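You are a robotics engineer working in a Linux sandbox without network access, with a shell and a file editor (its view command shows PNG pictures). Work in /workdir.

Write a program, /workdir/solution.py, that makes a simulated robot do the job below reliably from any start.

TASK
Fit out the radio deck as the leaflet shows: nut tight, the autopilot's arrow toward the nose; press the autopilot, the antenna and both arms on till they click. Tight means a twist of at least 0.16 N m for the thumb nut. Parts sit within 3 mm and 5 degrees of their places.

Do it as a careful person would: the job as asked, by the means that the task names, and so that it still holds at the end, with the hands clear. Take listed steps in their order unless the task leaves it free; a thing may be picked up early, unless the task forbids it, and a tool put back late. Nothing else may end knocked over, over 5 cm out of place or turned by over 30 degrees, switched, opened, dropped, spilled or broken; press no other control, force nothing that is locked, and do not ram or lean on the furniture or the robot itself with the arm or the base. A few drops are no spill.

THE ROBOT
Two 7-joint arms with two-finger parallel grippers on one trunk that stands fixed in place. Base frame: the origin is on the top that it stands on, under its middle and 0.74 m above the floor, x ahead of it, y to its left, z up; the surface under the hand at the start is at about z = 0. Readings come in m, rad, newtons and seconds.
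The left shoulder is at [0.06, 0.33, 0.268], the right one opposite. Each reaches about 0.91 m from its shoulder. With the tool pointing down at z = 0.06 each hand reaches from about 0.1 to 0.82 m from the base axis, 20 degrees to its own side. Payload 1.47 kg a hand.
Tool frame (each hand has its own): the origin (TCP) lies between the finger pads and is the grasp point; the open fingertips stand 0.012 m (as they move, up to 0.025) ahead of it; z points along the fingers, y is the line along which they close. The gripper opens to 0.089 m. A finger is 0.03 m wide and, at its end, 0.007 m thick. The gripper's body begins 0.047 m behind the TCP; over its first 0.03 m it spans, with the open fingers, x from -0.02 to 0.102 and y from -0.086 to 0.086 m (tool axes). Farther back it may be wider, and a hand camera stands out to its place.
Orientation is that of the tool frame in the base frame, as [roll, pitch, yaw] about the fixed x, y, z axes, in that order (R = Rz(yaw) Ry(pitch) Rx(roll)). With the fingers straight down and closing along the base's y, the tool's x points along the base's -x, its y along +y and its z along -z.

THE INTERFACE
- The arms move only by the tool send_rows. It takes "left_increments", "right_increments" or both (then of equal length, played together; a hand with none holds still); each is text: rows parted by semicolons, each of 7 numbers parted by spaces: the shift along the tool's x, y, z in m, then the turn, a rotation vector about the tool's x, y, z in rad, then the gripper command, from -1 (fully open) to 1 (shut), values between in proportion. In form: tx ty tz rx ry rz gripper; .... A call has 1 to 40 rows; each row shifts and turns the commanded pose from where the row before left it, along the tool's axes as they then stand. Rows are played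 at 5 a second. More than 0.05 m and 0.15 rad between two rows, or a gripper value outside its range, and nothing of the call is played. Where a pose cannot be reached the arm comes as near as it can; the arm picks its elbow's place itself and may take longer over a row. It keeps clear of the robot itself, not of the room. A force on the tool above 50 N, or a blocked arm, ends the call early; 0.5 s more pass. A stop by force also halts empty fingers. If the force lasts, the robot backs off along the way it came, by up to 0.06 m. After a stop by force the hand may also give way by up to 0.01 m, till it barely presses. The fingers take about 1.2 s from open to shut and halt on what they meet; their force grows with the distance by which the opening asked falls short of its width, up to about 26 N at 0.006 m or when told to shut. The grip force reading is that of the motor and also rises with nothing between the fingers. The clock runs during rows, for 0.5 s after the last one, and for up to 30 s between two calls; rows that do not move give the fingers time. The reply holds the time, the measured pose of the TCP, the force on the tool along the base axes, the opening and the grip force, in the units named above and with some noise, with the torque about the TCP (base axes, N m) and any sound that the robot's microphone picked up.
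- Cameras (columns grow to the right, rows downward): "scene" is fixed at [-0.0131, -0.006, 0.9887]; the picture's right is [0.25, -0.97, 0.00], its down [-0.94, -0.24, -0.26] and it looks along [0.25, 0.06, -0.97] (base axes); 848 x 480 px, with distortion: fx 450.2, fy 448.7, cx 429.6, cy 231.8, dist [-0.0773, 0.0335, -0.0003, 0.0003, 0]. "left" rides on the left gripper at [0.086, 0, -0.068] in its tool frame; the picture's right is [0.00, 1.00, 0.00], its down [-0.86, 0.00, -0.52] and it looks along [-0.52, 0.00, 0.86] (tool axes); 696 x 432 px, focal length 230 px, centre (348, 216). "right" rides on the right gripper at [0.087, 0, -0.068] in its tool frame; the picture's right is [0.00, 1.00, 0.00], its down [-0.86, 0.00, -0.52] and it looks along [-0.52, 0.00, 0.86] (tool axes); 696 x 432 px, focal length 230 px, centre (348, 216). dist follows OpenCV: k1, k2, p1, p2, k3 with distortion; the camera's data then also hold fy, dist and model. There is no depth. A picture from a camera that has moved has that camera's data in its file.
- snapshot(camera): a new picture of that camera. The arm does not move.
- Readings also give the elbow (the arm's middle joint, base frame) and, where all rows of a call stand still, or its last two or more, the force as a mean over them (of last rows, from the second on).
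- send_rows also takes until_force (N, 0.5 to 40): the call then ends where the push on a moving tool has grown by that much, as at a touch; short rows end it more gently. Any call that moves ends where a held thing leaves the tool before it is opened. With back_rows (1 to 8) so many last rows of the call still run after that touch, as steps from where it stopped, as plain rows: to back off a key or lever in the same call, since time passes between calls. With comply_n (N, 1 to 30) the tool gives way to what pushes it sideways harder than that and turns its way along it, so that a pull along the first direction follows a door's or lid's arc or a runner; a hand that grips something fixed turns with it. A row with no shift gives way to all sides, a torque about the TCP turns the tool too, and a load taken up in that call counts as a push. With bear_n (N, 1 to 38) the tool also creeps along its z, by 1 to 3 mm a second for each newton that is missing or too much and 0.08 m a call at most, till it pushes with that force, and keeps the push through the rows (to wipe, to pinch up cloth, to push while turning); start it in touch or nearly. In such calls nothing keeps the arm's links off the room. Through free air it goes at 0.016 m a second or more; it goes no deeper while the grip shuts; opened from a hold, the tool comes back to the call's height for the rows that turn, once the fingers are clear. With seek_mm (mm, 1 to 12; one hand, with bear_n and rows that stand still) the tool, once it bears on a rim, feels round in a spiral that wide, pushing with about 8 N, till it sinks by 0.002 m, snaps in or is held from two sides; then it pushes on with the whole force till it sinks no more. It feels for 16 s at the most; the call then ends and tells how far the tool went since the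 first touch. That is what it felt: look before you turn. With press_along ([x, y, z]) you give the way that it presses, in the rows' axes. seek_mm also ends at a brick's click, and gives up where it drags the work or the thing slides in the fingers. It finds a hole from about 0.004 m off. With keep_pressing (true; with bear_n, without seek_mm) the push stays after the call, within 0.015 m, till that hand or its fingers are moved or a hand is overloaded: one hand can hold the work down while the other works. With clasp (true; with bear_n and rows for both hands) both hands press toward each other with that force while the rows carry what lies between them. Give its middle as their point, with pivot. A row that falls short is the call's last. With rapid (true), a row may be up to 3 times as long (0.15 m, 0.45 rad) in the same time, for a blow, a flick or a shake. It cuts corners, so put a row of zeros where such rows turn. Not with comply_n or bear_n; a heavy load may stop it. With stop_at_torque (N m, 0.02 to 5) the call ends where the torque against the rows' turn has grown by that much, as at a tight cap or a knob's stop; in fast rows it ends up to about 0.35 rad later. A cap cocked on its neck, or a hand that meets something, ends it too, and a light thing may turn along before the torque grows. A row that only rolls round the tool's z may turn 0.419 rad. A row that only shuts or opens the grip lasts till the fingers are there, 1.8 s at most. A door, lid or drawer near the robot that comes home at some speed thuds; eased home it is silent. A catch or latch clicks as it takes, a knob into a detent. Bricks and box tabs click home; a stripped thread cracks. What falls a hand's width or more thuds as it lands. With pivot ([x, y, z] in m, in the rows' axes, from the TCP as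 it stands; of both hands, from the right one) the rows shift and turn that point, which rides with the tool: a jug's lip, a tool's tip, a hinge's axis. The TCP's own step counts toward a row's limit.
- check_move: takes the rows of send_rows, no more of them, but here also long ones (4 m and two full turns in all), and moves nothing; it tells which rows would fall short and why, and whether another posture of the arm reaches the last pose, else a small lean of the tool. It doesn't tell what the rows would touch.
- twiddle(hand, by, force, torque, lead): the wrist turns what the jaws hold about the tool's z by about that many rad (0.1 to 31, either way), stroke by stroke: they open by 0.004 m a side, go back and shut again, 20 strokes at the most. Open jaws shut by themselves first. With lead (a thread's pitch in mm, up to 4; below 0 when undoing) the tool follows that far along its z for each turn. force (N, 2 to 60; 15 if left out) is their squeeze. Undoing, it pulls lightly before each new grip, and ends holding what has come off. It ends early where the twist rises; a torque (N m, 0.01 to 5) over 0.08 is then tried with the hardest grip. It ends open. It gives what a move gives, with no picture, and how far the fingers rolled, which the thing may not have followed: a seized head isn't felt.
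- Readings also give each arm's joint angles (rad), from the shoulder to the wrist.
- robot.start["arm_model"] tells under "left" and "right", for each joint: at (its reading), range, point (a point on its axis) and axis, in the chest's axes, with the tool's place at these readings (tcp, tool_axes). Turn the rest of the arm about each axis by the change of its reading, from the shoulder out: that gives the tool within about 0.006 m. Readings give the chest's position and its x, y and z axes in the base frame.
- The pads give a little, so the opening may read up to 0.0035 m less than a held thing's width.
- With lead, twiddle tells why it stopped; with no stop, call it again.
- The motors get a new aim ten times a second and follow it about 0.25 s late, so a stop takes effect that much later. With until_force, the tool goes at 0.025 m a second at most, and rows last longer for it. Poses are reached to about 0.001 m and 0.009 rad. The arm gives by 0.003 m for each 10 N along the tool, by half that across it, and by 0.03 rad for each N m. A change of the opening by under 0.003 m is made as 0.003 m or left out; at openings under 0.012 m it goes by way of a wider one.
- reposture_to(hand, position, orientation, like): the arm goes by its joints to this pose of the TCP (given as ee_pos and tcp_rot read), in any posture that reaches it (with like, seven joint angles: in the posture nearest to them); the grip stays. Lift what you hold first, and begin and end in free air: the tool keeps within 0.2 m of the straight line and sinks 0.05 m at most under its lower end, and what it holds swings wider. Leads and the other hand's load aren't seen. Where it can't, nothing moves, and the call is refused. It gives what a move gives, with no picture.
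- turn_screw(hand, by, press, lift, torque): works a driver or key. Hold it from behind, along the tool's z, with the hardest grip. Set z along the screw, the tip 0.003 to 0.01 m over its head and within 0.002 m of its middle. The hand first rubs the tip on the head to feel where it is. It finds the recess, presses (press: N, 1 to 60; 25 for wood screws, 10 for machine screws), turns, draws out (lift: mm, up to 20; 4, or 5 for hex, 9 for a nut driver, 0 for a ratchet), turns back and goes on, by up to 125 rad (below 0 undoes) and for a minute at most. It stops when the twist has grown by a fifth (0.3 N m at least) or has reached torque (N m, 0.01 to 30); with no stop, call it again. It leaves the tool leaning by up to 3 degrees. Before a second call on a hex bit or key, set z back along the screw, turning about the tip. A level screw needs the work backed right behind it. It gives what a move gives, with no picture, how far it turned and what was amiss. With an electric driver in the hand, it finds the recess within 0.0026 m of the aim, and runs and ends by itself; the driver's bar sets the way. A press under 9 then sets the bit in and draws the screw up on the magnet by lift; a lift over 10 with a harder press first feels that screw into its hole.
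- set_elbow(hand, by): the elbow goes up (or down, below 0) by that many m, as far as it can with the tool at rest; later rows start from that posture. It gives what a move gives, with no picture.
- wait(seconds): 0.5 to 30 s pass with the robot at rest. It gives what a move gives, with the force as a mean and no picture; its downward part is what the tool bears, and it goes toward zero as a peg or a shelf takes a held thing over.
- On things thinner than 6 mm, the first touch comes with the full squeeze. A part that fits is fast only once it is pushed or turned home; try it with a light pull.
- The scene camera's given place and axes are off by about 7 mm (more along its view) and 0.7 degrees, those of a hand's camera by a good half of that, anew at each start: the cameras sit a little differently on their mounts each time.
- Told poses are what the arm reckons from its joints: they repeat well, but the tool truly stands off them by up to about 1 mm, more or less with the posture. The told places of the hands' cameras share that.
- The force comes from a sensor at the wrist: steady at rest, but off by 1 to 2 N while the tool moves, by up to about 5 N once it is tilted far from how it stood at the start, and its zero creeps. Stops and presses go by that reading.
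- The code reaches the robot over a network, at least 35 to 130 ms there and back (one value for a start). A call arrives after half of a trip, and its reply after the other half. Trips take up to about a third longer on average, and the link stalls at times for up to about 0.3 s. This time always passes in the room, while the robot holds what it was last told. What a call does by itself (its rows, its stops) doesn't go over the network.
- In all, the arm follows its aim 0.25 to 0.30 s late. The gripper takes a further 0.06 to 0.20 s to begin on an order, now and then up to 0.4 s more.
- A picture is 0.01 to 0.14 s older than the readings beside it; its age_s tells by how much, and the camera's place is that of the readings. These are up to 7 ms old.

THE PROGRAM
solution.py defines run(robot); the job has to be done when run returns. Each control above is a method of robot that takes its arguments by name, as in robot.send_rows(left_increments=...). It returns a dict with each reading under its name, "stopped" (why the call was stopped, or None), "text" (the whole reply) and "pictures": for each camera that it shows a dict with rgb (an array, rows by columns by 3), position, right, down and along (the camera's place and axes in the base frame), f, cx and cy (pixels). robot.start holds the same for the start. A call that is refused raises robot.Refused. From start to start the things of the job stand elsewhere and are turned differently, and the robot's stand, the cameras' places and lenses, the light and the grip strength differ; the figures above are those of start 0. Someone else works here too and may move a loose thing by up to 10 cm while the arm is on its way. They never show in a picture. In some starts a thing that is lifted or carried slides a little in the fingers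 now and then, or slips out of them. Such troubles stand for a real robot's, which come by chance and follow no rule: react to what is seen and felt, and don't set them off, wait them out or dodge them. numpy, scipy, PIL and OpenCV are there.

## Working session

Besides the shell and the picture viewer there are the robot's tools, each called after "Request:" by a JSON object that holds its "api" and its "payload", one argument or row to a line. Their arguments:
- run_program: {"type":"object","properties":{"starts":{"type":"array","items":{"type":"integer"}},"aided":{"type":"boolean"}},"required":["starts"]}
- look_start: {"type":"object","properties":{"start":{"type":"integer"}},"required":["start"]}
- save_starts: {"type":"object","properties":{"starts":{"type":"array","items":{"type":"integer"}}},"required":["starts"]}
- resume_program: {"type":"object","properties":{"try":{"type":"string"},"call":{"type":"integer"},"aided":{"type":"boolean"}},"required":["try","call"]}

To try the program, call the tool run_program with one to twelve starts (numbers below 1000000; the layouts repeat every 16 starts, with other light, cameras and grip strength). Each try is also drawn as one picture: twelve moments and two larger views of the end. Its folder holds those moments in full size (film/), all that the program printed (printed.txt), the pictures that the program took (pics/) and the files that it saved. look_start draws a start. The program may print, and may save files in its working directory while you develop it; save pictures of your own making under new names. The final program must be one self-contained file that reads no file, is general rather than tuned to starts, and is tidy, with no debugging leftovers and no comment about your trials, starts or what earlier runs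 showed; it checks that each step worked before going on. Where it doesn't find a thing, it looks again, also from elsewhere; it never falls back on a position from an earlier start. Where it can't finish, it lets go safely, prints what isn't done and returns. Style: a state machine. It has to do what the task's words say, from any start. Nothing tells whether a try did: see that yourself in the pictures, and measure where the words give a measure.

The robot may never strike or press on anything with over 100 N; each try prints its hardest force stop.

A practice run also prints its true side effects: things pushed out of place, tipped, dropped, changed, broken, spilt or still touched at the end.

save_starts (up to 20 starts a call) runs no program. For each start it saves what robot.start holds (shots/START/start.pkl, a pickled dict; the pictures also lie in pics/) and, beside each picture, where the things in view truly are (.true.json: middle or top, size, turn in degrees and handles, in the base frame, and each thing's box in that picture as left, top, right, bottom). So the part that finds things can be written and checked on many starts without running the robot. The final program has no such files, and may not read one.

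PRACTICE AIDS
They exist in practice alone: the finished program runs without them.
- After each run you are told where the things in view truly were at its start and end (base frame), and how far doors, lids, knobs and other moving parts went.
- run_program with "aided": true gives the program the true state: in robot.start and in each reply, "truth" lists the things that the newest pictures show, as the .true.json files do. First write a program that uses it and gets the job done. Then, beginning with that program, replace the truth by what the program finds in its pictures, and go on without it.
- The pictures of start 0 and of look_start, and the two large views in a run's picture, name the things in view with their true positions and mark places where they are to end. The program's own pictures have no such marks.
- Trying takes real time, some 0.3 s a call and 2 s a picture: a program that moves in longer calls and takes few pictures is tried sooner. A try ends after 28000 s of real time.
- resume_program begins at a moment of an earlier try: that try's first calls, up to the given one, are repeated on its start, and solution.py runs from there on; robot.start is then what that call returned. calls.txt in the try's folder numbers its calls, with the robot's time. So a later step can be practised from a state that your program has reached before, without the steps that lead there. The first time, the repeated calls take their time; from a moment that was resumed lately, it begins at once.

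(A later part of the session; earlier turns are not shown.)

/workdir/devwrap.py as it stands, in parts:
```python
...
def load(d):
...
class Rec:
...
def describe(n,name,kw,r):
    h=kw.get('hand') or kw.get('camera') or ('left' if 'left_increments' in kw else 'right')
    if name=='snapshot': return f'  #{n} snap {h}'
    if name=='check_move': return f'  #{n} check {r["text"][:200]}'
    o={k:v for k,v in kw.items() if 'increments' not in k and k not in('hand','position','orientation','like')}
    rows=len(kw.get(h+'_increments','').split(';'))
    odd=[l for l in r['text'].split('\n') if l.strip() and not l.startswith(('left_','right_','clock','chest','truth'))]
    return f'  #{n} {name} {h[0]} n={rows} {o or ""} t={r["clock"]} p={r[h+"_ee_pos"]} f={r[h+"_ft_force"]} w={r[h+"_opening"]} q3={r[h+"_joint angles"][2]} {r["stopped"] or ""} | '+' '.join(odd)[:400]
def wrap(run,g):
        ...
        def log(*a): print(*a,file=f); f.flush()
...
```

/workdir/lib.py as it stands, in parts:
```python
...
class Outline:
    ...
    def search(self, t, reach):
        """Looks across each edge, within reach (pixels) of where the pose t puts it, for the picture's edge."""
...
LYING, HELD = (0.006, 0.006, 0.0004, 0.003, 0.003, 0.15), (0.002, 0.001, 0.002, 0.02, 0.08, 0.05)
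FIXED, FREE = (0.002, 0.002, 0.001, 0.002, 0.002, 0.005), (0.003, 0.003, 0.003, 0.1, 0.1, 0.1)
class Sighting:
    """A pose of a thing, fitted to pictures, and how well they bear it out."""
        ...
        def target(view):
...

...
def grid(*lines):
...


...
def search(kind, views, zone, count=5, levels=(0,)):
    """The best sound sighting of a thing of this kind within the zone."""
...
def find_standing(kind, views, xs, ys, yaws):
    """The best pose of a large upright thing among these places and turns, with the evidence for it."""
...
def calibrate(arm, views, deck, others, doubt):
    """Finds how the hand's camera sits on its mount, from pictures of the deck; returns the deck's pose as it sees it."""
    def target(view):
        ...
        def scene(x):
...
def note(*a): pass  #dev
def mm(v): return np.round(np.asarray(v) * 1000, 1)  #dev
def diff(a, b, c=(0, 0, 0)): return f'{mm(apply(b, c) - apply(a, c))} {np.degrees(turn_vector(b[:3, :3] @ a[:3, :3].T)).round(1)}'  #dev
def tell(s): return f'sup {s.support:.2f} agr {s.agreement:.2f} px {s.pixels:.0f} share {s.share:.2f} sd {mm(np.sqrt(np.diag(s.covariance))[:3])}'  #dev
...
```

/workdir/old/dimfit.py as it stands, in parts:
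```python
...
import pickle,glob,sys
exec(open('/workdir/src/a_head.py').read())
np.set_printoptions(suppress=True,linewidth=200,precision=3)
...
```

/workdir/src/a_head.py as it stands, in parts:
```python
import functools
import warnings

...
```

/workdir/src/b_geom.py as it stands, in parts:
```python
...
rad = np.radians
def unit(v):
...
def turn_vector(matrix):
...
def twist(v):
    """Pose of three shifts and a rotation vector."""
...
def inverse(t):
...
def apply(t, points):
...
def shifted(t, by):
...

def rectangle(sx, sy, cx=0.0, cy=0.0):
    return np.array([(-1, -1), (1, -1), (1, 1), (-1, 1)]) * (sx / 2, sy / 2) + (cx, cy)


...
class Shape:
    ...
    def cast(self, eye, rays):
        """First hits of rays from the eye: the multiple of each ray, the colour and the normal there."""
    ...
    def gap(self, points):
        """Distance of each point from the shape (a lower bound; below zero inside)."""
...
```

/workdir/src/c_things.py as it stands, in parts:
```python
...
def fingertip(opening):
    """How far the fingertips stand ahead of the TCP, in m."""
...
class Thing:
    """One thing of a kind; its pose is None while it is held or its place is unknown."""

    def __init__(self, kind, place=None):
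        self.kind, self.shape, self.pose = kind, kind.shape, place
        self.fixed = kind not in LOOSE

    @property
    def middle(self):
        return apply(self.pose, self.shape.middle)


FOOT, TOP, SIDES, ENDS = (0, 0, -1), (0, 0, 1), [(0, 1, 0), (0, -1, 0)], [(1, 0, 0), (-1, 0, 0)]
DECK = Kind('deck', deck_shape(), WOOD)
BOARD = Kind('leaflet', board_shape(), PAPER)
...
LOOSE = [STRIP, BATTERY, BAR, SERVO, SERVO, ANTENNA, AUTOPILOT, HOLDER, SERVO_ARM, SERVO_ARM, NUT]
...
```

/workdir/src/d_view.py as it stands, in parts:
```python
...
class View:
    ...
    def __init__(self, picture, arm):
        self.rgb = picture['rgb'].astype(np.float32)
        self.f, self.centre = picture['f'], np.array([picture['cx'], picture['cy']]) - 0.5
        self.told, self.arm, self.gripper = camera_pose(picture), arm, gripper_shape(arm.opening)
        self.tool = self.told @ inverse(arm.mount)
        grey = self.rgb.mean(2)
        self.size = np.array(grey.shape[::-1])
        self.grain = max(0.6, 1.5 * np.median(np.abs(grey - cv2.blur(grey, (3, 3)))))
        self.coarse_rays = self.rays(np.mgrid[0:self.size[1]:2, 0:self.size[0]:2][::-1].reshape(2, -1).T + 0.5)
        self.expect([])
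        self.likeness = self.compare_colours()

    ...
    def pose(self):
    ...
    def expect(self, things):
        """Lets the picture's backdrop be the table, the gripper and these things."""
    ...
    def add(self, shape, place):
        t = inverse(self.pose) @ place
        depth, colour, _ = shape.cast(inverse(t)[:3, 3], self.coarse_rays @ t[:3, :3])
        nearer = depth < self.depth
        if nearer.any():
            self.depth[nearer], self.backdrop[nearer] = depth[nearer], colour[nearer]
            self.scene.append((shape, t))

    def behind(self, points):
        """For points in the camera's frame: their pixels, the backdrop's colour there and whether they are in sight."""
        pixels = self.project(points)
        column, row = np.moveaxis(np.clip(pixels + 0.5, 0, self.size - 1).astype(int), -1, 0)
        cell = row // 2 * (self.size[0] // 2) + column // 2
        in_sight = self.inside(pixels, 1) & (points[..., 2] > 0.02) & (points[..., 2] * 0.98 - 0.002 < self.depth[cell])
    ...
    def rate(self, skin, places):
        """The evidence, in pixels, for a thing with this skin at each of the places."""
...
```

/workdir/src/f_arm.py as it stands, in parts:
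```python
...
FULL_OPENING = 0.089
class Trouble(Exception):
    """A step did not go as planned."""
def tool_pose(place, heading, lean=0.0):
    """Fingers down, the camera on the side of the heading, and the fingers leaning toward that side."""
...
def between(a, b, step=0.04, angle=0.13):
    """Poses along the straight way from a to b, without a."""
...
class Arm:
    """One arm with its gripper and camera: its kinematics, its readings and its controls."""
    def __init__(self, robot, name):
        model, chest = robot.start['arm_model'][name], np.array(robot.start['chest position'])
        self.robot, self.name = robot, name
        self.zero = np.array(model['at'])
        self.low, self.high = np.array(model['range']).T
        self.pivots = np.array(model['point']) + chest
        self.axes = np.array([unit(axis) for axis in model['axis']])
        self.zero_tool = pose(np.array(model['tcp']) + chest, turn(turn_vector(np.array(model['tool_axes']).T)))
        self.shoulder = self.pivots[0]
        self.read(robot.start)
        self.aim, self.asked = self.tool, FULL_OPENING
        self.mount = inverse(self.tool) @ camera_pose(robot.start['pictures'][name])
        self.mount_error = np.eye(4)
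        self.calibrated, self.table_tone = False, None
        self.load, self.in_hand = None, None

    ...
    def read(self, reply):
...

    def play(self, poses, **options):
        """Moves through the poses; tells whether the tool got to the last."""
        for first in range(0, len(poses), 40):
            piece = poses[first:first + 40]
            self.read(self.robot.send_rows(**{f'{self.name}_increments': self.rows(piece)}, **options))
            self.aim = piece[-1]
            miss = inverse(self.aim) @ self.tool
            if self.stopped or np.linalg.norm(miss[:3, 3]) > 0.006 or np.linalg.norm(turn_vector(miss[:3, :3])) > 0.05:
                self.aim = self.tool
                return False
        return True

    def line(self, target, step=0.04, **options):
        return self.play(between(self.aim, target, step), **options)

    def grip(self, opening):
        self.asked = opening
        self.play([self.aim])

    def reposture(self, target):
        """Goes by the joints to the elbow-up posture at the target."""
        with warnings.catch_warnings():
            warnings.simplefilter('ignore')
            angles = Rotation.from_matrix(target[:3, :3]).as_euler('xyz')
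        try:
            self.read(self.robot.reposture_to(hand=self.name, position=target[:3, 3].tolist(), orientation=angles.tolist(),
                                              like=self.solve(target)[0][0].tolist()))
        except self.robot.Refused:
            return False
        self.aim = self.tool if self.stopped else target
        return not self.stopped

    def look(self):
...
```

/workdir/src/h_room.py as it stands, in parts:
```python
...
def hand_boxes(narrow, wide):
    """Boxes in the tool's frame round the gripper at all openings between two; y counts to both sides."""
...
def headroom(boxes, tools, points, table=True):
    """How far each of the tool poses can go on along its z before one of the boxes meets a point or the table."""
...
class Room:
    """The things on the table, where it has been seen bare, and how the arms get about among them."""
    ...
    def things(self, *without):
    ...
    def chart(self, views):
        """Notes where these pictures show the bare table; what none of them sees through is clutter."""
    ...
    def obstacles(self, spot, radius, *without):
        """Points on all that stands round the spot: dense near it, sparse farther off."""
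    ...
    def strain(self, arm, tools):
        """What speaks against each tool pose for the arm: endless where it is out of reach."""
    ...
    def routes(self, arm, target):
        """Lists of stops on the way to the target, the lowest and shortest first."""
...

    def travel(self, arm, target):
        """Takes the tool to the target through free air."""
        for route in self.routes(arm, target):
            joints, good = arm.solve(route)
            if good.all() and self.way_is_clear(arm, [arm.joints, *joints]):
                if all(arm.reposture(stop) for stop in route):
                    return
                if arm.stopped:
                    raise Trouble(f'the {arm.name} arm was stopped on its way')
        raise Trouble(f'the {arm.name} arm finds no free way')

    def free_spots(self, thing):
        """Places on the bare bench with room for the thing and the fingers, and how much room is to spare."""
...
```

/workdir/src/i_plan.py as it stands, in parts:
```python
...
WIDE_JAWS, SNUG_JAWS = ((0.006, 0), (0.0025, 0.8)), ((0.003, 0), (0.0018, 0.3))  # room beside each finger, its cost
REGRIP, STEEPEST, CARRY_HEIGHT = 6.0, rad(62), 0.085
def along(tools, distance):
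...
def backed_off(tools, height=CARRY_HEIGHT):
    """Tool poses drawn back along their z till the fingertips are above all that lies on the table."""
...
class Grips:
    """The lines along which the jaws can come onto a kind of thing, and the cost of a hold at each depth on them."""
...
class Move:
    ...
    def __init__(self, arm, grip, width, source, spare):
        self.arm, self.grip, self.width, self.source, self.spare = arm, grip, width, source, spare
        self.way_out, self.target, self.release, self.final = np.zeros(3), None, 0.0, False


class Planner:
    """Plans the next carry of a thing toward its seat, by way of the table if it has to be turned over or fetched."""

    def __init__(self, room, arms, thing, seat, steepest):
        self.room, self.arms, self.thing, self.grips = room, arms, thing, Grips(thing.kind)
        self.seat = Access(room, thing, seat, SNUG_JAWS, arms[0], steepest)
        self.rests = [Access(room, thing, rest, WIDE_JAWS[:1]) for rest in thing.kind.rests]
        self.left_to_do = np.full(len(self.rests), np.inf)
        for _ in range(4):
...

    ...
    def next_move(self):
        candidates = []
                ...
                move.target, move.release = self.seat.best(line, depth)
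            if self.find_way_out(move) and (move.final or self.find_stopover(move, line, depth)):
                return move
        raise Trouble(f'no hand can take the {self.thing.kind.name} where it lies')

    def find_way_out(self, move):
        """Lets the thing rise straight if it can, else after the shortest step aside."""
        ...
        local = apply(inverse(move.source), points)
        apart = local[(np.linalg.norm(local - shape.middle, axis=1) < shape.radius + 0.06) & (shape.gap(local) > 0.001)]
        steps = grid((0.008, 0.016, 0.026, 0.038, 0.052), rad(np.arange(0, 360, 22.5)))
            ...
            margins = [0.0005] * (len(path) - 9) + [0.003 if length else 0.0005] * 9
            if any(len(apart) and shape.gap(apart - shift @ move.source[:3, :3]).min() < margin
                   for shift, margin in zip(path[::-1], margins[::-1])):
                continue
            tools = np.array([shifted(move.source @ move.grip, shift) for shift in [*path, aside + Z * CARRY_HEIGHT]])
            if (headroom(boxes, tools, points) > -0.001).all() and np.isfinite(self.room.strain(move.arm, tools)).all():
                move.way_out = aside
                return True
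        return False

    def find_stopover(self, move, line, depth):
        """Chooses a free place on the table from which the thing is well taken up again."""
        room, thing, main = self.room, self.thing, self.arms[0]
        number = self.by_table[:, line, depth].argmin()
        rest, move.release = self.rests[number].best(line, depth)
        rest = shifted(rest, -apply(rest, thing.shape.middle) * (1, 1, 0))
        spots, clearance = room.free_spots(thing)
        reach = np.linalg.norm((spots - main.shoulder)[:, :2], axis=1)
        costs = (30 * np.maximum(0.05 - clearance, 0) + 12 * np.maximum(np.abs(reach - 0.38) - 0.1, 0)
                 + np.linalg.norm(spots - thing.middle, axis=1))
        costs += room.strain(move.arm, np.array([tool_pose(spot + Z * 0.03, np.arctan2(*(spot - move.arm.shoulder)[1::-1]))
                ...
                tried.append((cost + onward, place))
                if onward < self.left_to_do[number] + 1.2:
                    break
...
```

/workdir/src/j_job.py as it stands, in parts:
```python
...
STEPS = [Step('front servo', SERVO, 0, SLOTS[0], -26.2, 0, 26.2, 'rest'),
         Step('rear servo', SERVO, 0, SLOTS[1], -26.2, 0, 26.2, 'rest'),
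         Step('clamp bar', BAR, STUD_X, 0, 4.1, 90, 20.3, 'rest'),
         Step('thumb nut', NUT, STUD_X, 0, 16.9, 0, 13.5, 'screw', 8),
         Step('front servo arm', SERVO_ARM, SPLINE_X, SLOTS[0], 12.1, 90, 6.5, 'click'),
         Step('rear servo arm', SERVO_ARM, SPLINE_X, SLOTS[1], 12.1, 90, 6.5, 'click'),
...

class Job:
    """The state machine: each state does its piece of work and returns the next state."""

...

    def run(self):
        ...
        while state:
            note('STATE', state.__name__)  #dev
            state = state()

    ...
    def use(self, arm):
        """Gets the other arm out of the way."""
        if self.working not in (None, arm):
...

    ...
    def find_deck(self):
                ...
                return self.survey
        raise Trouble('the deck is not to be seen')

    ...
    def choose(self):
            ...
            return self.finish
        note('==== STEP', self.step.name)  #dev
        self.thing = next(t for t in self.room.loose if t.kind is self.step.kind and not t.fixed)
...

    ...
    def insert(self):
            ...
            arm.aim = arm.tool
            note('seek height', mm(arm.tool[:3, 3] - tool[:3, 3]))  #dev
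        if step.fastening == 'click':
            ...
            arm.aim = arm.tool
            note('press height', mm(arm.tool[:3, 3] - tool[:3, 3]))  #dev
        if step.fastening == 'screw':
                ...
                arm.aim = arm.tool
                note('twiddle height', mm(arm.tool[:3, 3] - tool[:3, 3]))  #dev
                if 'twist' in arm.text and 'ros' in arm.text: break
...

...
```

```bash
cd /workdir && python - <<'E'
p='/workdir/src/d_view.py'; s=open(p).read()
s=s.replace("""        t = inverse(self.pose) @ place
        depth, colour, _ = shape.cast(inverse(t)[:3, 3], self.coarse_rays @ t[:3, :3])
        nearer = depth < self.depth
        if nearer.any():
            self.depth[nearer], self.backdrop[nearer] = depth[nearer], colour[nearer]
            self.scene.append((shape, t))
""","""        t = inverse(self.pose) @ place
        key = shape, t.tobytes()
        if key not in self.layers:
            depth, colour, _ = shape.cast(inverse(t)[:3, 3], self.coarse_rays @ t[:3, :3])
            hit = np.flatnonzero(np.isfinite(depth))
            self.layers[key] = hit, depth[hit], colour[hit]
        hit, depth, colour = self.layers[key]
        nearer = depth < self.depth[hit]
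        if nearer.any():
            self.depth[hit[nearer]], self.backdrop[hit[nearer]] = depth[nearer], colour[nearer]
            self.scene.append((shape, t))
""")
s=s.replace("        self.expect([])\n","        self.layers = {}\n        self.expect([])\n")
open(p,'w').write(s)

p='/workdir/src/f_arm.py'; s=open(p).read()
a=s.index('    def play('); b=s.index('    def line(')
s=s[:a]+'''    def play(self, poses, **options):
        """Moves through the poses; tells whether the tool got to the last."""
        poses = [step for a, b in zip([self.aim, *poses], poses) for step in between(a, b)]
        self.read(self.robot.send_rows(**{f'{self.name}_increments': self.rows(poses)}, **options))
        miss = inverse(poses[-1]) @ self.tool
        arrived = not self.stopped and np.linalg.norm(miss[:3, 3]) < 0.006 and np.linalg.norm(turn_vector(miss[:3, :3])) < 0.05
        touch = re.search(r"row (\\d+).*on the row's line", self.stopped or '')
        if touch:
            start, end = [self.aim, *poses][int(touch[1]) - 1:][:2]
            way = unit((end - start)[:3, 3] + 1e-9)
            self.aim = shifted(end, way * (way @ (self.tool - end)[:3, 3]))
        else:
            self.aim = poses[-1] if arrived and 'bear_n' not in options else self.tool
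        self.check_load()
        return arrived

    def check_load(self):
        if self.load and self.asked == 0 and self.opening < self.grasped - 0.004:
            raise Trouble(f'the {self.load.kind.name} slipped out of the fingers')

'''+s[b:]
s=s.replace("""        self.aim = self.tool if self.stopped else target
""","""        self.aim = self.tool if self.stopped else target
        self.check_load()
""")
s=s.replace("self.load, self.in_hand = None, None","self.load, self.in_hand, self.grasped = None, None, 0.0")
open(p,'w').write(s)
p='/workdir/src/a_head.py'; s=open(p).read()
s=s.replace("import warnings","import re\nimport warnings")
open(p,'w').write(s)

p='/workdir/src/c_things.py'; s=open(p).read()
s=s.replace('''    """One thing of a kind; its pose is None while it is held or its place is unknown."""''','''    """One thing of a kind. Its pose is None while it is held or lost; then `near` is where to look for it first."""''')
s=s.replace("        self.fixed = kind not in LOOSE\n","        self.fixed, self.near = kind not in LOOSE, None\n")
s=s.replace('''        return apply(self.pose, self.shape.middle)
''','''        return apply(self.pose, self.shape.middle)

    def lose(self, near):
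        self.pose, self.near, self.fixed = None, near, False
''')
open(p,'w').write(s)

p='/workdir/src/b_geom.py'; s=open(p).read()
s=s.replace('''def rectangle(''','''def apart(a, b, point=(0, 0, 0)):
    """How far a point lies apart in two poses, and the angle between them."""
    return np.linalg.norm(apply(a, point) - apply(b, point)), np.linalg.norm(turn_vector(a[:3, :3].T @ b[:3, :3]))


def rectangle(''',1)
open(p,'w').write(s)

p='/workdir/src/i_plan.py'; s=open(p).read()
s=s.replace("apart = local[","others = local[").replace("len(apart) and shape.gap(apart -","len(others) and shape.gap(others -")
s=s.replace("""            if self.find_way_out(move) and (move.final or self.find_stopover(move, line, depth)):
""","""            else:
                number = self.by_table[:, line, depth].argmin()
                rest, move.release = self.rests[number].best(line, depth)
            if self.find_way_out(move) and (move.final or self.find_stopover(move, rest, self.left_to_do[number])):
""")
s=s.replace("""    def find_stopover(self, move, line, depth):""","""    def put_aside(self, move):
        \"\"\"Turns a carry into one that ends on the table, with the thing as it now lies in the hand.\"\"\"
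        move.grip, move.final, move.release = inverse(move.arm.in_hand), False, WIDE_JAWS[0][0]
        choices = []
        for rest, cost in zip(self.thing.kind.rests, self.left_to_do):
            places = rest @ self.thing.kind.symmetries
            tools = places @ move.grip
            lack = np.maximum(-headroom(hand_boxes(move.width, move.width), tools, []), 0)
            choices += [(cost + 6 * (1 + tool[2, 2]) + 3000 * short, place, cost)
                        for tool, short, place in zip(tools, lack, places) if tool[2, 2] < -0.4]
        ranked = sorted(choices, key=lambda entry: entry[0])
        return any(self.find_stopover(move, place, cost) for _, place, cost in ranked[:4])

    def find_stopover(self, move, rest, left_to_do):""")
s=s.replace("""        number = self.by_table[:, line, depth].argmin()
        rest, move.release = self.rests[number].best(line, depth)
        rest = shifted""","""        rest = shifted""")
s=s.replace("onward < self.left_to_do[number] + 1.2","onward < left_to_do + 1.2")
s=s.replace("np.linalg.norm(spots - thing.middle, axis=1))","np.linalg.norm(spots - move.source[:3, 3], axis=1))")
s=s.replace("""        self.room, self.arms, self.thing, self.grips = room, arms, thing, Grips(thing.kind)
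""","""        self.room, self.arms, self.thing, self.grips = room, arms, thing, Grips(thing.kind)
""")
open(p,'w').write(s)

p='/workdir/src/j_job.py'; s=open(p).read()
a=s.index('class Job:')
open('/workdir/src/j_job.py','w').write(s[:a].rstrip()+'\n')
open('/workdir/src/j_eyes.py','w').write('''# ---------------------------------------------------------------- looking about

class Scout:
    """Takes pictures with the hands' cameras and keeps the room's things up to date."""

    def __init__(self, room):
        self.room = room

    def look(self, arm, *without):
        view = arm.look()
        view.expect(self.room.things(*without))
        return view

    def looks(self, arm, poses):
        """Pictures from those of the poses that the arm gets to."""
        views = []
        for place in poses:
            if self.room.try_travel(arm, place):
                views.append(self.look(arm))
        if not views:
            raise Trouble(f'the {arm.name} hand gets to no place to look from')
        return views

    def circuit(self, arm, spot, height=0.16):
        """Poses over the spot, or as near to it as the arm can be, with the hand turned three ways."""
        offset = (spot - arm.shoulder)[:2]
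        home = arm.shoulder[:2] + 0.3 * unit(unit(offset) + (0.5, 0))
        points = self.room.obstacles(spot, 0.1, self.room.stand)
        poses = []
        for heading in rad([-100, 0, 100]):
            places = np.linspace(spot[:2], home, 15)
            tools = np.array([tool_pose((*p, height), np.arctan2(*(p - arm.shoulder[:2])[::-1]) + heading) for p in places])
            good = (self.room.strain(arm, tools) < 0.6) & (headroom(hand_boxes(0, FULL_OPENING + 0.03), tools, points) > 0.04)
            poses += list(tools[good][:1])
        return poses

    def overview(self):
        deck = self.room.deck.pose
        return ([tool_pose(apply(deck, (0.03, y, 0.23)), 0) for y in (-0.14, 0.09, 0.32)]
                + [tool_pose(apply(deck, (0.08, y, 0.26)), 0, rad(31)) for y in (0.28, -0.06)])

    def bench(self):
        x, y = self.room.deck.pose[:2, 3]
        return np.array([(0.03, y - 0.33), (x + 0.25, y + 0.46)])

    def show(self, views, *without):
        for view in views:
            view.expect(self.room.things(*without))

    def find_deck(self, views):
        evidence, place = find_standing(DECK, views, np.arange(0.2, 0.5, 0.015), np.arange(-0.2, 0.6, 0.015),
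                                        rad(np.arange(-24, 25, 6)))
        if evidence > 2000:
            self.room.deck.pose = place
        return evidence > 2000

    def find_boards(self, views):
        room = self.room
        room.boards = []
        x, y = room.deck.pose[:2, 3]
        for _ in range(3):
            self.show(views)
            evidence, place = find_standing(BOARD, views, x + np.arange(0.11, 0.27, 0.015), y + np.arange(-0.7, 0.9, 0.03),
                                            rad([-3, 0, 3]))
            place = Sighting(BOARD, place, views, (0.01, 0.02, 0.0004, 0.003, 0.003, 0.05), (12, 8, 5, 3)).pose
            note('board', round(evidence), place[:2, 3])  #dev
            if evidence > 1500:
                room.boards.append(Thing(BOARD, place))

    def find(self, thing, views, zone, **options):
        self.show(views)
        sighting = search(thing.kind, views, zone, **options)
        if sighting:
            thing.pose, thing.near = sighting.pose, None
        return sighting

    def review(self, views, things):
        """Lets the pictures correct the things' poses; those that are gone are lost. Tells whether all is as it was."""
        same = True
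        for thing in things:
            self.show(views, thing)
            sighting = Sighting(thing.kind, thing.pose, views)
            shift, angle = apart(thing.pose, sighting.pose)
            if sighting.pixels > 100 and sighting.agreement < 0.05 and sighting.support < 0.55:
                note('gone', thing.kind.name, thing.middle, tell(sighting))  #dev
                thing.lose(thing.middle)
                same = False
            elif sighting.sound and sighting.share > 0.6 and shift > 0.003:
                note('moved', thing.kind.name, diff(thing.pose, sighting.pose), tell(sighting))  #dev
                thing.pose, same = sighting.pose, False
        return same

    def in_hand(self, arm, view):
        """Sights the held thing, which may have slid or turned between the fingers; None if it isn't made out."""
        kind, tool = arm.load.kind, view.tool
        sightings = [Sighting(kind, tool @ arm.in_hand, [view], HELD, axes=tool[:3, :3])]
        if sightings[0].support < 0.72:
            about = pose(apply(arm.in_hand, kind.shape.middle))
            rows = grid(np.arange(-8, 9, 2) / 1000, [0], np.arange(-6, 13, 2) / 1000, [0], rad(np.arange(-30, 31, 6)), [0])
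            places = tool @ about @ np.array([twist(row) for row in rows]) @ inverse(about) @ arm.in_hand
            scores = view.rate(kind.skin, places)
            for _ in range(6):
                best = scores.argmax()
                sightings.append(Sighting(kind, places[best], [view], HELD, axes=tool[:3, :3]))
                scores[np.abs((rows - rows[best]) / (0.003, 1, 0.003, 1, 0.15, 1)).max(1) < 1] = -np.inf
        best = max(sightings, key=lambda s: s.support - 8 * apart(s.pose, tool @ arm.in_hand, kind.shape.middle)[0])
        for s in sightings: note('in hand', '*' * (s is best), diff(arm.in_hand, inverse(tool) @ s.pose, kind.shape.middle), tell(s))  #dev
        return inverse(tool) @ best.pose if best.support > 0.5 else None
''')
p='/workdir/src/h_room.py'; s=open(p).read()
s=s.replace('''    def travel(self, arm, target):
        """Takes the tool to the target through free air."""
        for route in self.routes(arm, target):
''','''    def try_travel(self, arm, target):
        """Takes the tool to the target through free air, if there is a way."""
        for route in self.routes(arm, target):
''')
s=s.replace('''                    return
                if arm.stopped:
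                    raise Trouble(f'the {arm.name} arm was stopped on its way')
        raise Trouble(f'the {arm.name} arm finds no free way')
''','''                    return True
                if arm.stopped:
                    raise Trouble(f'the {arm.name} arm was stopped on its way')
        return False

    def travel(self, arm, target):
        if not self.try_travel(arm, target):
            raise Trouble(f'the {arm.name} arm finds no free way')
''')
open(p,'w').write(s)
p='/workdir/src/f_arm.py'; s=open(p).read()
s=s.replace("""        except self.robot.Refused:
            return False""","""        except self.robot.Refused:
            self.stopped = None
            return False""")
open(p,'w').write(s)
E
mv src/j_job.py src/k_job.py; cat >> src/k_job.py <<'E'
SETBACKS, CARRIES = 8, 14  # allowed for each step


class Job:
    """The state machine: each state does its piece of work and returns the next state."""

    def __init__(self, robot):
        self.arms = self.left, self.right = Arm(robot, 'left'), Arm(robot, 'right')
        self.room = Room(self.arms)
        self.scout = Scout(self.room)
        self.seated = {}
        self.arm, self.step, self.thing, self.move, self.planner = self.left, None, None, None, None
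        self.setbacks = self.carries = 0

    def run(self):
        state = self.clear_view
        while state:
            note('STATE', state.__name__)  #dev
            try:
                state = state()
            except Trouble as trouble:
                print(f'{self.step.name if self.step else "looking about"}: {trouble}')
                note('TROUBLE', trouble)  #dev
                self.setbacks += 1
                state = self.recover if self.setbacks <= SETBACKS else self.give_up if state != self.give_up else None
        undone = [step.name for step in STEPS if step not in self.seated]
        print('Not done: ' + ', '.join(undone) if undone else 'The radio deck is fitted out.')

    # ---- helpers

    def parking(self, arm):
        if arm is self.left:
            return tool_pose((0.1, 0.72, 0.33), rad(85))
        deck_y = np.inf if self.room.deck.pose is None else self.room.deck.pose[1, 3]
        return tool_pose((0.3, min(-0.33, deck_y - 0.55), 0.4), 0)

    def use(self, arm):
        """Gets the other arm out of the way."""
        if arm is not self.arm:
            self.room.travel(self.arm, self.parking(self.arm))
        self.arm = arm

    def deck_middle(self):
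        return apply(self.room.deck.pose, DECK.shape.middle)

    def lift(self, shift=(0, 0, 0)):
        """Takes the load straight up to the height for carrying, after a step aside."""
        arm = self.arm
        aside = shifted(arm.aim, shift)
        rise = CARRY_HEIGHT - apply(aside @ arm.in_hand, arm.load.shape.corners)[:, 2].min()
        way = between(arm.aim, aside, 0.006) if np.any(shift) else []
        if not arm.play(way + between(aside, shifted(aside, Z * max(rise, 0.01)), 0.015)):
            raise Trouble('the hand could not lift it')

    def sight_load(self, view):
        in_hand = self.scout.in_hand(self.arm, view)
        if in_hand is None:
            raise Trouble('it is not made out between the fingers')
        self.arm.in_hand = in_hand

    def above_seat(self):
        """How far the held part stands above its seat."""
        return (self.arm.tool @ self.arm.in_hand - self.move.target)[2, 3]

    # ---- states: getting to know the room

    def clear_view(self):
        for arm in self.arms[::-1]:
            arm.line(shifted(arm.aim, Z * max(0.01, 0.34 - arm.aim[2, 3])))
        self.room.travel(self.right, self.parking(self.right))
        return self.find_deck

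    def find_deck(self):
        for y in (0.22, 0.45, 0.0):
            views = self.scout.looks(self.left, [tool_pose((0.33, y, 0.32), 0, rad(31))])
            if self.scout.find_deck(views):
                self.scout.find_boards(views)
                return functools.partial(self.survey, views)
        raise Trouble('the deck is not to be seen')

    def survey(self, first_views):
        room, scout = self.room, self.scout
        room.travel(self.right, self.parking(self.right))
        views = scout.looks(self.left, scout.circuit(self.left, self.deck_middle()) + scout.overview())
        room.deck.pose = calibrate(self.left, views[:6], room.deck, [], [0.01, 0.01, 0.03])
        views += first_views
        scout.find_boards(views[-3:])
        for thing in room.loose:
            scout.find(thing, views, scout.bench())
        scout.show(views)
        room.chart(views)
        return self.choose

    def locate(self):
        """Looks for lost things, first round the places where they were and then over the whole bench."""
        room, scout = self.room, self.scout
        self.arm.grip(FULL_OPENING)
        for thing in room.loose:
            if thing.pose is None and thing.near is not None:
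                views = scout.looks(self.arm, scout.circuit(self.arm, thing.near))
                scout.review(views, [t for t in room.things() if not t.fixed])
                for lost in room.loose:
                    if lost.pose is None and lost.near is not None:
                        scout.find(lost, views, lost.near[:2] + [[-0.15], [0.15]])
        if any(t.pose is None and (t.near is not None or t is self.thing) for t in room.loose):
            self.use(self.left)
            self.arm.grip(FULL_OPENING)
            views = scout.looks(self.left, scout.overview())
            scout.review(views, [t for t in room.things() if not t.fixed])
            for thing in room.loose:
                if thing.pose is None:
                    scout.find(thing, views, scout.bench(), count=8)
        if self.thing.pose is None:
            raise Trouble('the part is not to be seen')
        for thing in room.loose:
            thing.near = None
        return self.plan

    # ---- states: bringing a part

    def choose(self):
        self.step = next((step for step in STEPS if step not in self.seated), None)
        if not self.step:
            return self.finish
        note('==== STEP', self.step.name)  #dev
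        self.setbacks = self.carries = 0
        self.thing = min((t for t in self.room.loose if t.kind is self.step.kind and not t.fixed), key=lambda t: t.pose is None)
        return self.plan

    def plan(self):
        if self.thing.pose is None or any(t.pose is None and t.near is not None for t in self.room.loose):
            return self.locate
        self.carries += 1
        if self.carries > CARRIES:
            return self.give_up
        self.planner = Planner(self.room, self.arms, self.thing, self.room.deck.pose @ self.step.seat, self.step.steepest)
        self.move = self.planner.next_move()
        m = self.move; note('move', m.arm.name, round(m.cost, 1), 'final' if m.final else m.target[:3, 3], 'tip', mm(apply(m.grip, (0, 0, fingertip(m.width)))), 'z', m.grip[:3, 2], m.width, m.spare, m.release, m.way_out)  #dev
        return self.approach

    def approach(self):
        """Brings the open jaws round the part, making sure on the way that it and its neighbours are still there."""
        move, thing, room, scout = self.move, self.thing, self.room, self.scout
        self.use(move.arm)
        arm = self.arm
        if not arm.calibrated:
            views = scout.looks(arm, scout.circuit(arm, self.deck_middle()))
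            calibrate(arm, views, room.deck, room.things(room.deck), [0.001, 0.001, 0.003])
        planned = move.source
        if not room.try_travel(arm, backed_off(move.tool)):
            self.fail_grip('the hand does not get over it')
        arm.grip(move.width + 2 * move.spare)
        top = (apply(inverse(move.grip), thing.shape.corners)[:, 2]).min()
        for short in (max(fingertip(move.width) - top, 0) + 0.014, 0):
            view = scout.look(arm, thing)
            sighting = Sighting(thing.kind, move.source, [view])
            note('hover', diff(move.source, sighting.pose), tell(sighting))  #dev
            if sighting.support < 0.55 or sighting.agreement < 0.08:
                thing.lose(thing.middle)
                raise Trouble('the part is not where it was')
            thing.pose = move.source = sighting.pose
            neighbours = [t for t in room.things(thing) if not t.fixed and np.linalg.norm(t.middle - thing.middle) < 0.17]
            shift, angle = apart(planned, move.source, thing.shape.middle)
            if not scout.review([view], neighbours) or shift > 0.004 or angle > rad(7):
                return self.withdraw
            goal = along(move.tool, -short)
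            start = along(goal, min((inverse(goal) @ arm.aim)[2, 3] + 0.003, -0.004))
            if not arm.play([start, *between(start, goal, 0.012)], until_force=6):
                self.fail_grip('the hand met something on its way down')
        return self.grasp

    def fail_grip(self, why):
        self.room.failures.append((self.arm, self.move.tool))
        raise Trouble(why)

    def grasp(self):
        move, thing, arm = self.move, self.thing, self.arm
        arm.grip(0)
        if not -0.0035 < arm.opening - move.width < 0.002:
            thing.lose(thing.middle)
            arm.grip(move.width + 2 * move.spare)
            raise Trouble('the jaws did not shut on the part')
        arm.load, arm.grasped, thing.pose = thing, arm.opening, None
        arm.in_hand = inverse(arm.tool) @ move.source
        arm.in_hand[1, 3] = inverse(move.grip)[1, 3]
        self.scout.in_hand(arm, self.scout.look(arm))  #dev
        self.lift(move.way_out)
        return self.carry

    def carry(self):
        move, arm = self.move, self.arm
        rise = max(CARRY_HEIGHT - apply(move.target, self.thing.shape.corners)[:, 2].min(), 0.03)
        self.room.travel(arm, shifted(move.target @ inverse(arm.in_hand), Z * rise))
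        return self.align if move.final else self.set_down

    def set_down(self):
        move, arm = self.move, self.arm
        self.sight_load(self.scout.look(arm))
        tool = move.target @ inverse(arm.in_hand)
        arm.line(shifted(tool, Z * 0.014), 0.015, until_force=6)
        arm.line(shifted(tool, -Z * 0.003), 0.002, until_force=2.5)
        note('set down height', mm(self.above_seat()))  #dev
        return self.let_go

    # ---- states: fitting a part

    def align(self):
        """Brings the part over its seat, as one picture shows the two."""
        move, room, arm, scout = self.move, self.room, self.arm, self.scout
        seat = inverse(room.deck.pose) @ move.target
        for _ in range(2):
            view = scout.look(arm, room.deck)
            view.add(self.thing.shape, view.tool @ arm.in_hand)
            deck = Sighting(DECK, room.deck.pose, [view], FIXED)
            note('deck', diff(room.deck.pose, deck.pose, seat[:3, 3]), tell(deck))  #dev
            if deck.support < 0.6:
                raise Trouble('the deck is not made out')
            scout.show([view])
            self.sight_load(view)
            move.target = deck.pose @ seat
            if _ == 0:
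                arm.line(shifted(move.target @ inverse(arm.in_hand), Z * (self.step.mouth + 0.006)), 0.012)
        return self.insert

    def insert(self):
        move, step, arm = self.move, self.step, self.arm
        tool = move.target @ inverse(arm.in_hand)
        arm.play([shifted(tool, Z * h) for h in np.linspace(step.mouth + 0.003, -0.002, int(step.mouth / 0.003) + 3)], until_force=5)
        note('height', mm(arm.tool[:3, 3] - tool[:3, 3]))  #dev
        down = (arm.aim[:3, :3].T @ -Z).tolist()
        if self.above_seat() > max(step.mouth - 0.003, 0.003) and step.fastening != 'screw':
            arm.play([arm.aim] * 2, bear_n=10, seek_mm=4, press_along=down)
            note('seek height', mm(arm.tool[:3, 3] - tool[:3, 3]))  #dev
        if step.fastening == 'click':
            arm.play([arm.aim] * 8, bear_n=30, press_along=down)
            note('press height', mm(arm.tool[:3, 3] - tool[:3, 3]))  #dev
        if step.fastening == 'screw':
            for _ in range(3):
                arm.read(arm.robot.twiddle(hand=arm.name, by=25, force=15, torque=0.22, lead=1.0))
                arm.aim = arm.tool
                note('twiddle height', mm(arm.tool[:3, 3] - tool[:3, 3]))  #dev
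                if self.above_seat() < 0.001: break
        return self.let_go

    def let_go(self):
        move, thing, arm = self.move, self.thing, self.arm
        arm.grip(move.width + 2 * move.release)
        thing.pose, arm.load = move.target, None
        arm.line(backed_off(arm.aim, 0.11), 0.015)
        sighting = Sighting(thing.kind, thing.pose, [self.scout.look(arm, thing)], FREE)
        note('left at', diff(thing.pose, sighting.pose), tell(sighting))  #dev
        if move.final:
            thing.fixed = True
            self.seated[self.step] = thing
            return self.choose
        return self.plan

    # ---- states: setbacks and the end

    def withdraw(self):
        self.arm.line(backed_off(self.arm.aim), 0.015)
        return self.plan

    def recover(self):
        arm = self.arm
        if not self.left.calibrated:
            return self.clear_view
        if arm.load and arm.opening < arm.grasped - 0.004:
            arm.load.lose(apply(arm.tool @ arm.in_hand, arm.load.shape.middle) * (1, 1, 0))
            arm.load = None
        if not arm.load:
            return self.withdraw
        self.lift()
        if not self.planner.put_aside(self.move):
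            raise Trouble('there is no place to put it down')
        return self.carry

    def give_up(self):
        return None

    def finish(self):
        self.use(self.left)
        self.scout.looks(self.left, self.scout.circuit(self.left, self.deck_middle(), 0.2))


def run(robot):
    Job(robot).run()
E
python - <<'E'
p='/workdir/src/i_plan.py'; s=open(p).read()
s=s.replace("""np.zeros(3), None, 0.0, False
""","""np.zeros(3), None, 0.0, False

    @property
    def tool(self):
        return self.source @ self.grip
""").replace("shifted(move.source @ move.grip, shift)","shifted(move.tool, shift)")
open(p,'w').write(s)
p='/workdir/src/k_job.py'; s=open(p).read()
s=s.replace("note('STATE', state.__name__)","note('STATE', getattr(state, '__name__', 'survey'))")
open(p,'w').write(s)
p='/workdir/devwrap.py'; s=open(p).read()
s=s.replace("""not l.startswith(('left_','right_','clock','chest','truth'))]""","""not l.startswith(('left_','right_','clock','chest','truth','left joints','right joints')) and l!=r['stopped']]""")
s=s.replace("""{r["stopped"] or ""} | '""","""{(r["stopped"] or "").replace("the force on the tool changed by as much as was asked; the commanded pose now lies on the row's line, as far along as the tool got","TOUCH")} | '""")
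open(p,'w').write(s)
E
cat > lg <<'E'
#!/bin/sh
# lg RUN START [from-pattern [n]]
f=$(ls -d /workdir/runs/$(printf %03d $1)_start$2)/log.txt
grep -v "STATE\|snap\|^  File\|^    " $f | sed 's/ n=[0-9]*  t=/ t=/; s/ q3=[-0-9.]*//; s/ *| *$//; s/reposture_to/rp/; s/send_rows/sr/' | awk -v p="${3:-STEP}" '$0~p{f=1} f' | head -${4:-200} | cut -c1-${W:-330}
E
chmod +x lg; python build.py dev
```

```text
(no output)
```

Request:
{"api": "run_program", "payload": {
  "starts": [0],
  "aided": true
}}

```text
start 0: the program ran to its end; ended at 482 s after 202 calls; force stops 0; side effects: none; picture: runs/013_start0/film.png
truly, at the start (base frame, m): tail servo middle [0.27, -0.152, 0.022], turned -102.0 degrees; tail servo middle [0.372, -0.183, 0.022], turned -96.0 degrees; clamp bar middle [0.167, -0.119, 0.007], turned 131.0 degrees; battery pack middle [0.405, 0.187, 0.01], turned 40.0 degrees; servo arm middle [0.163, 0.072, 0.019], turned -108.0 degrees; servo arm middle [0.13, -0.031, 0.019], turned -108.0 degrees; thumb nut middle [0.394, 0.255, 0.01], turned -177.0 degrees; autopilot middle [0.176, 0.139, 0.009], turned 84.0 degrees; satellite antenna middle [0.21, 0.353, 0.021], turned -147.0 degrees; antenna holder middle [0.402, 0.335, 0.01], turned -90.0 degrees; radio deck leaflet middle [0.572, 0.118, 0.133], turned -92.0 degrees; receiver box middle [0.337, 0.51, 0.009], turned 0.0 degrees; blue mailer right lid wing middle [0.342, 0.62, 0.002], turned to 0.0 degrees (shut 90.0, open 0.0); yellow lead plug middle [0.319, -0.272, 0.005], turned -90.0 degrees; blue mailer right back ear middle [0.254, 0.61, 0.002], turned to 0.0 degrees (shut 90.0, open 0.0); blue mailer right inner wall middle [0.167, 0.531, 0.002], turned to 0.0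 degrees (shut 90.0, open 0.0)
truly, at the end (base frame, m): tail servo middle [0.312, 0.068, 0.03], turned 0.0 degrees; tail servo middle [0.312, 0.012, 0.03], turned 0.0 degrees; clamp bar middle [0.304, 0.04, 0.044], turned 89.0 degrees; battery pack middle [0.312, 0.184, 0.044], turned 90.0 degrees; servo arm middle [0.322, 0.068, 0.051], turned -180.0 degrees; servo arm middle [0.322, 0.012, 0.051], turned -179.0 degrees; thumb nut middle [0.303, 0.04, 0.061], turned -68.0 degrees; autopilot middle [0.312, 0.124, 0.046], turned -90.0 degrees; satellite antenna middle [0.312, 0.242, 0.066], turned -29.0 degrees; peg strip middle [0.146, 0.021, 0.01], turned -108.0 degrees; radio deck leaflet middle [0.572, 0.118, 0.133], turned -92.0 degrees; antenna holder middle [0.402, 0.335, 0.01], turned -90.0 degrees; blue lead plug middle [0.319, -0.436, 0.005], turned -90.0 degrees; blue lead plug middle [0.319, -0.388, 0.005], turned -90.0 degrees; blue signal lead middle [0.225, -0.412, 0.003]; wiring chart middle [0.578, -0.47, 0.133], turned -90.0 degrees
truly, parts that move: blue mailer right lid wing turns from 90 (shut) to 0 (open) degrees: 0 at the start, 0 to 0 on the way, 0 at the end; blue mailer right back ear turns from 90 (shut) to 0 (open) degrees: 0 at the start, 0 to 0 on the way, 0 at the end; blue mailer right inner wall turns from 90 (shut) to 0 (open) degrees: 0 at the start, 0 to 0 on the way, 0 at the end; blue mailer right wall top turns from 90 (shut) to 0 (open) degrees: 0 at the start, 0 to 0 on the way, 0 at the end; blue mailer right outer wall turns from 90 (shut) to 0 (open) degrees: -0 at the start, -0 to -0 on the way, -0 at the end
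thumb nut: the part is not where it was
The radio deck is fitted out.
```

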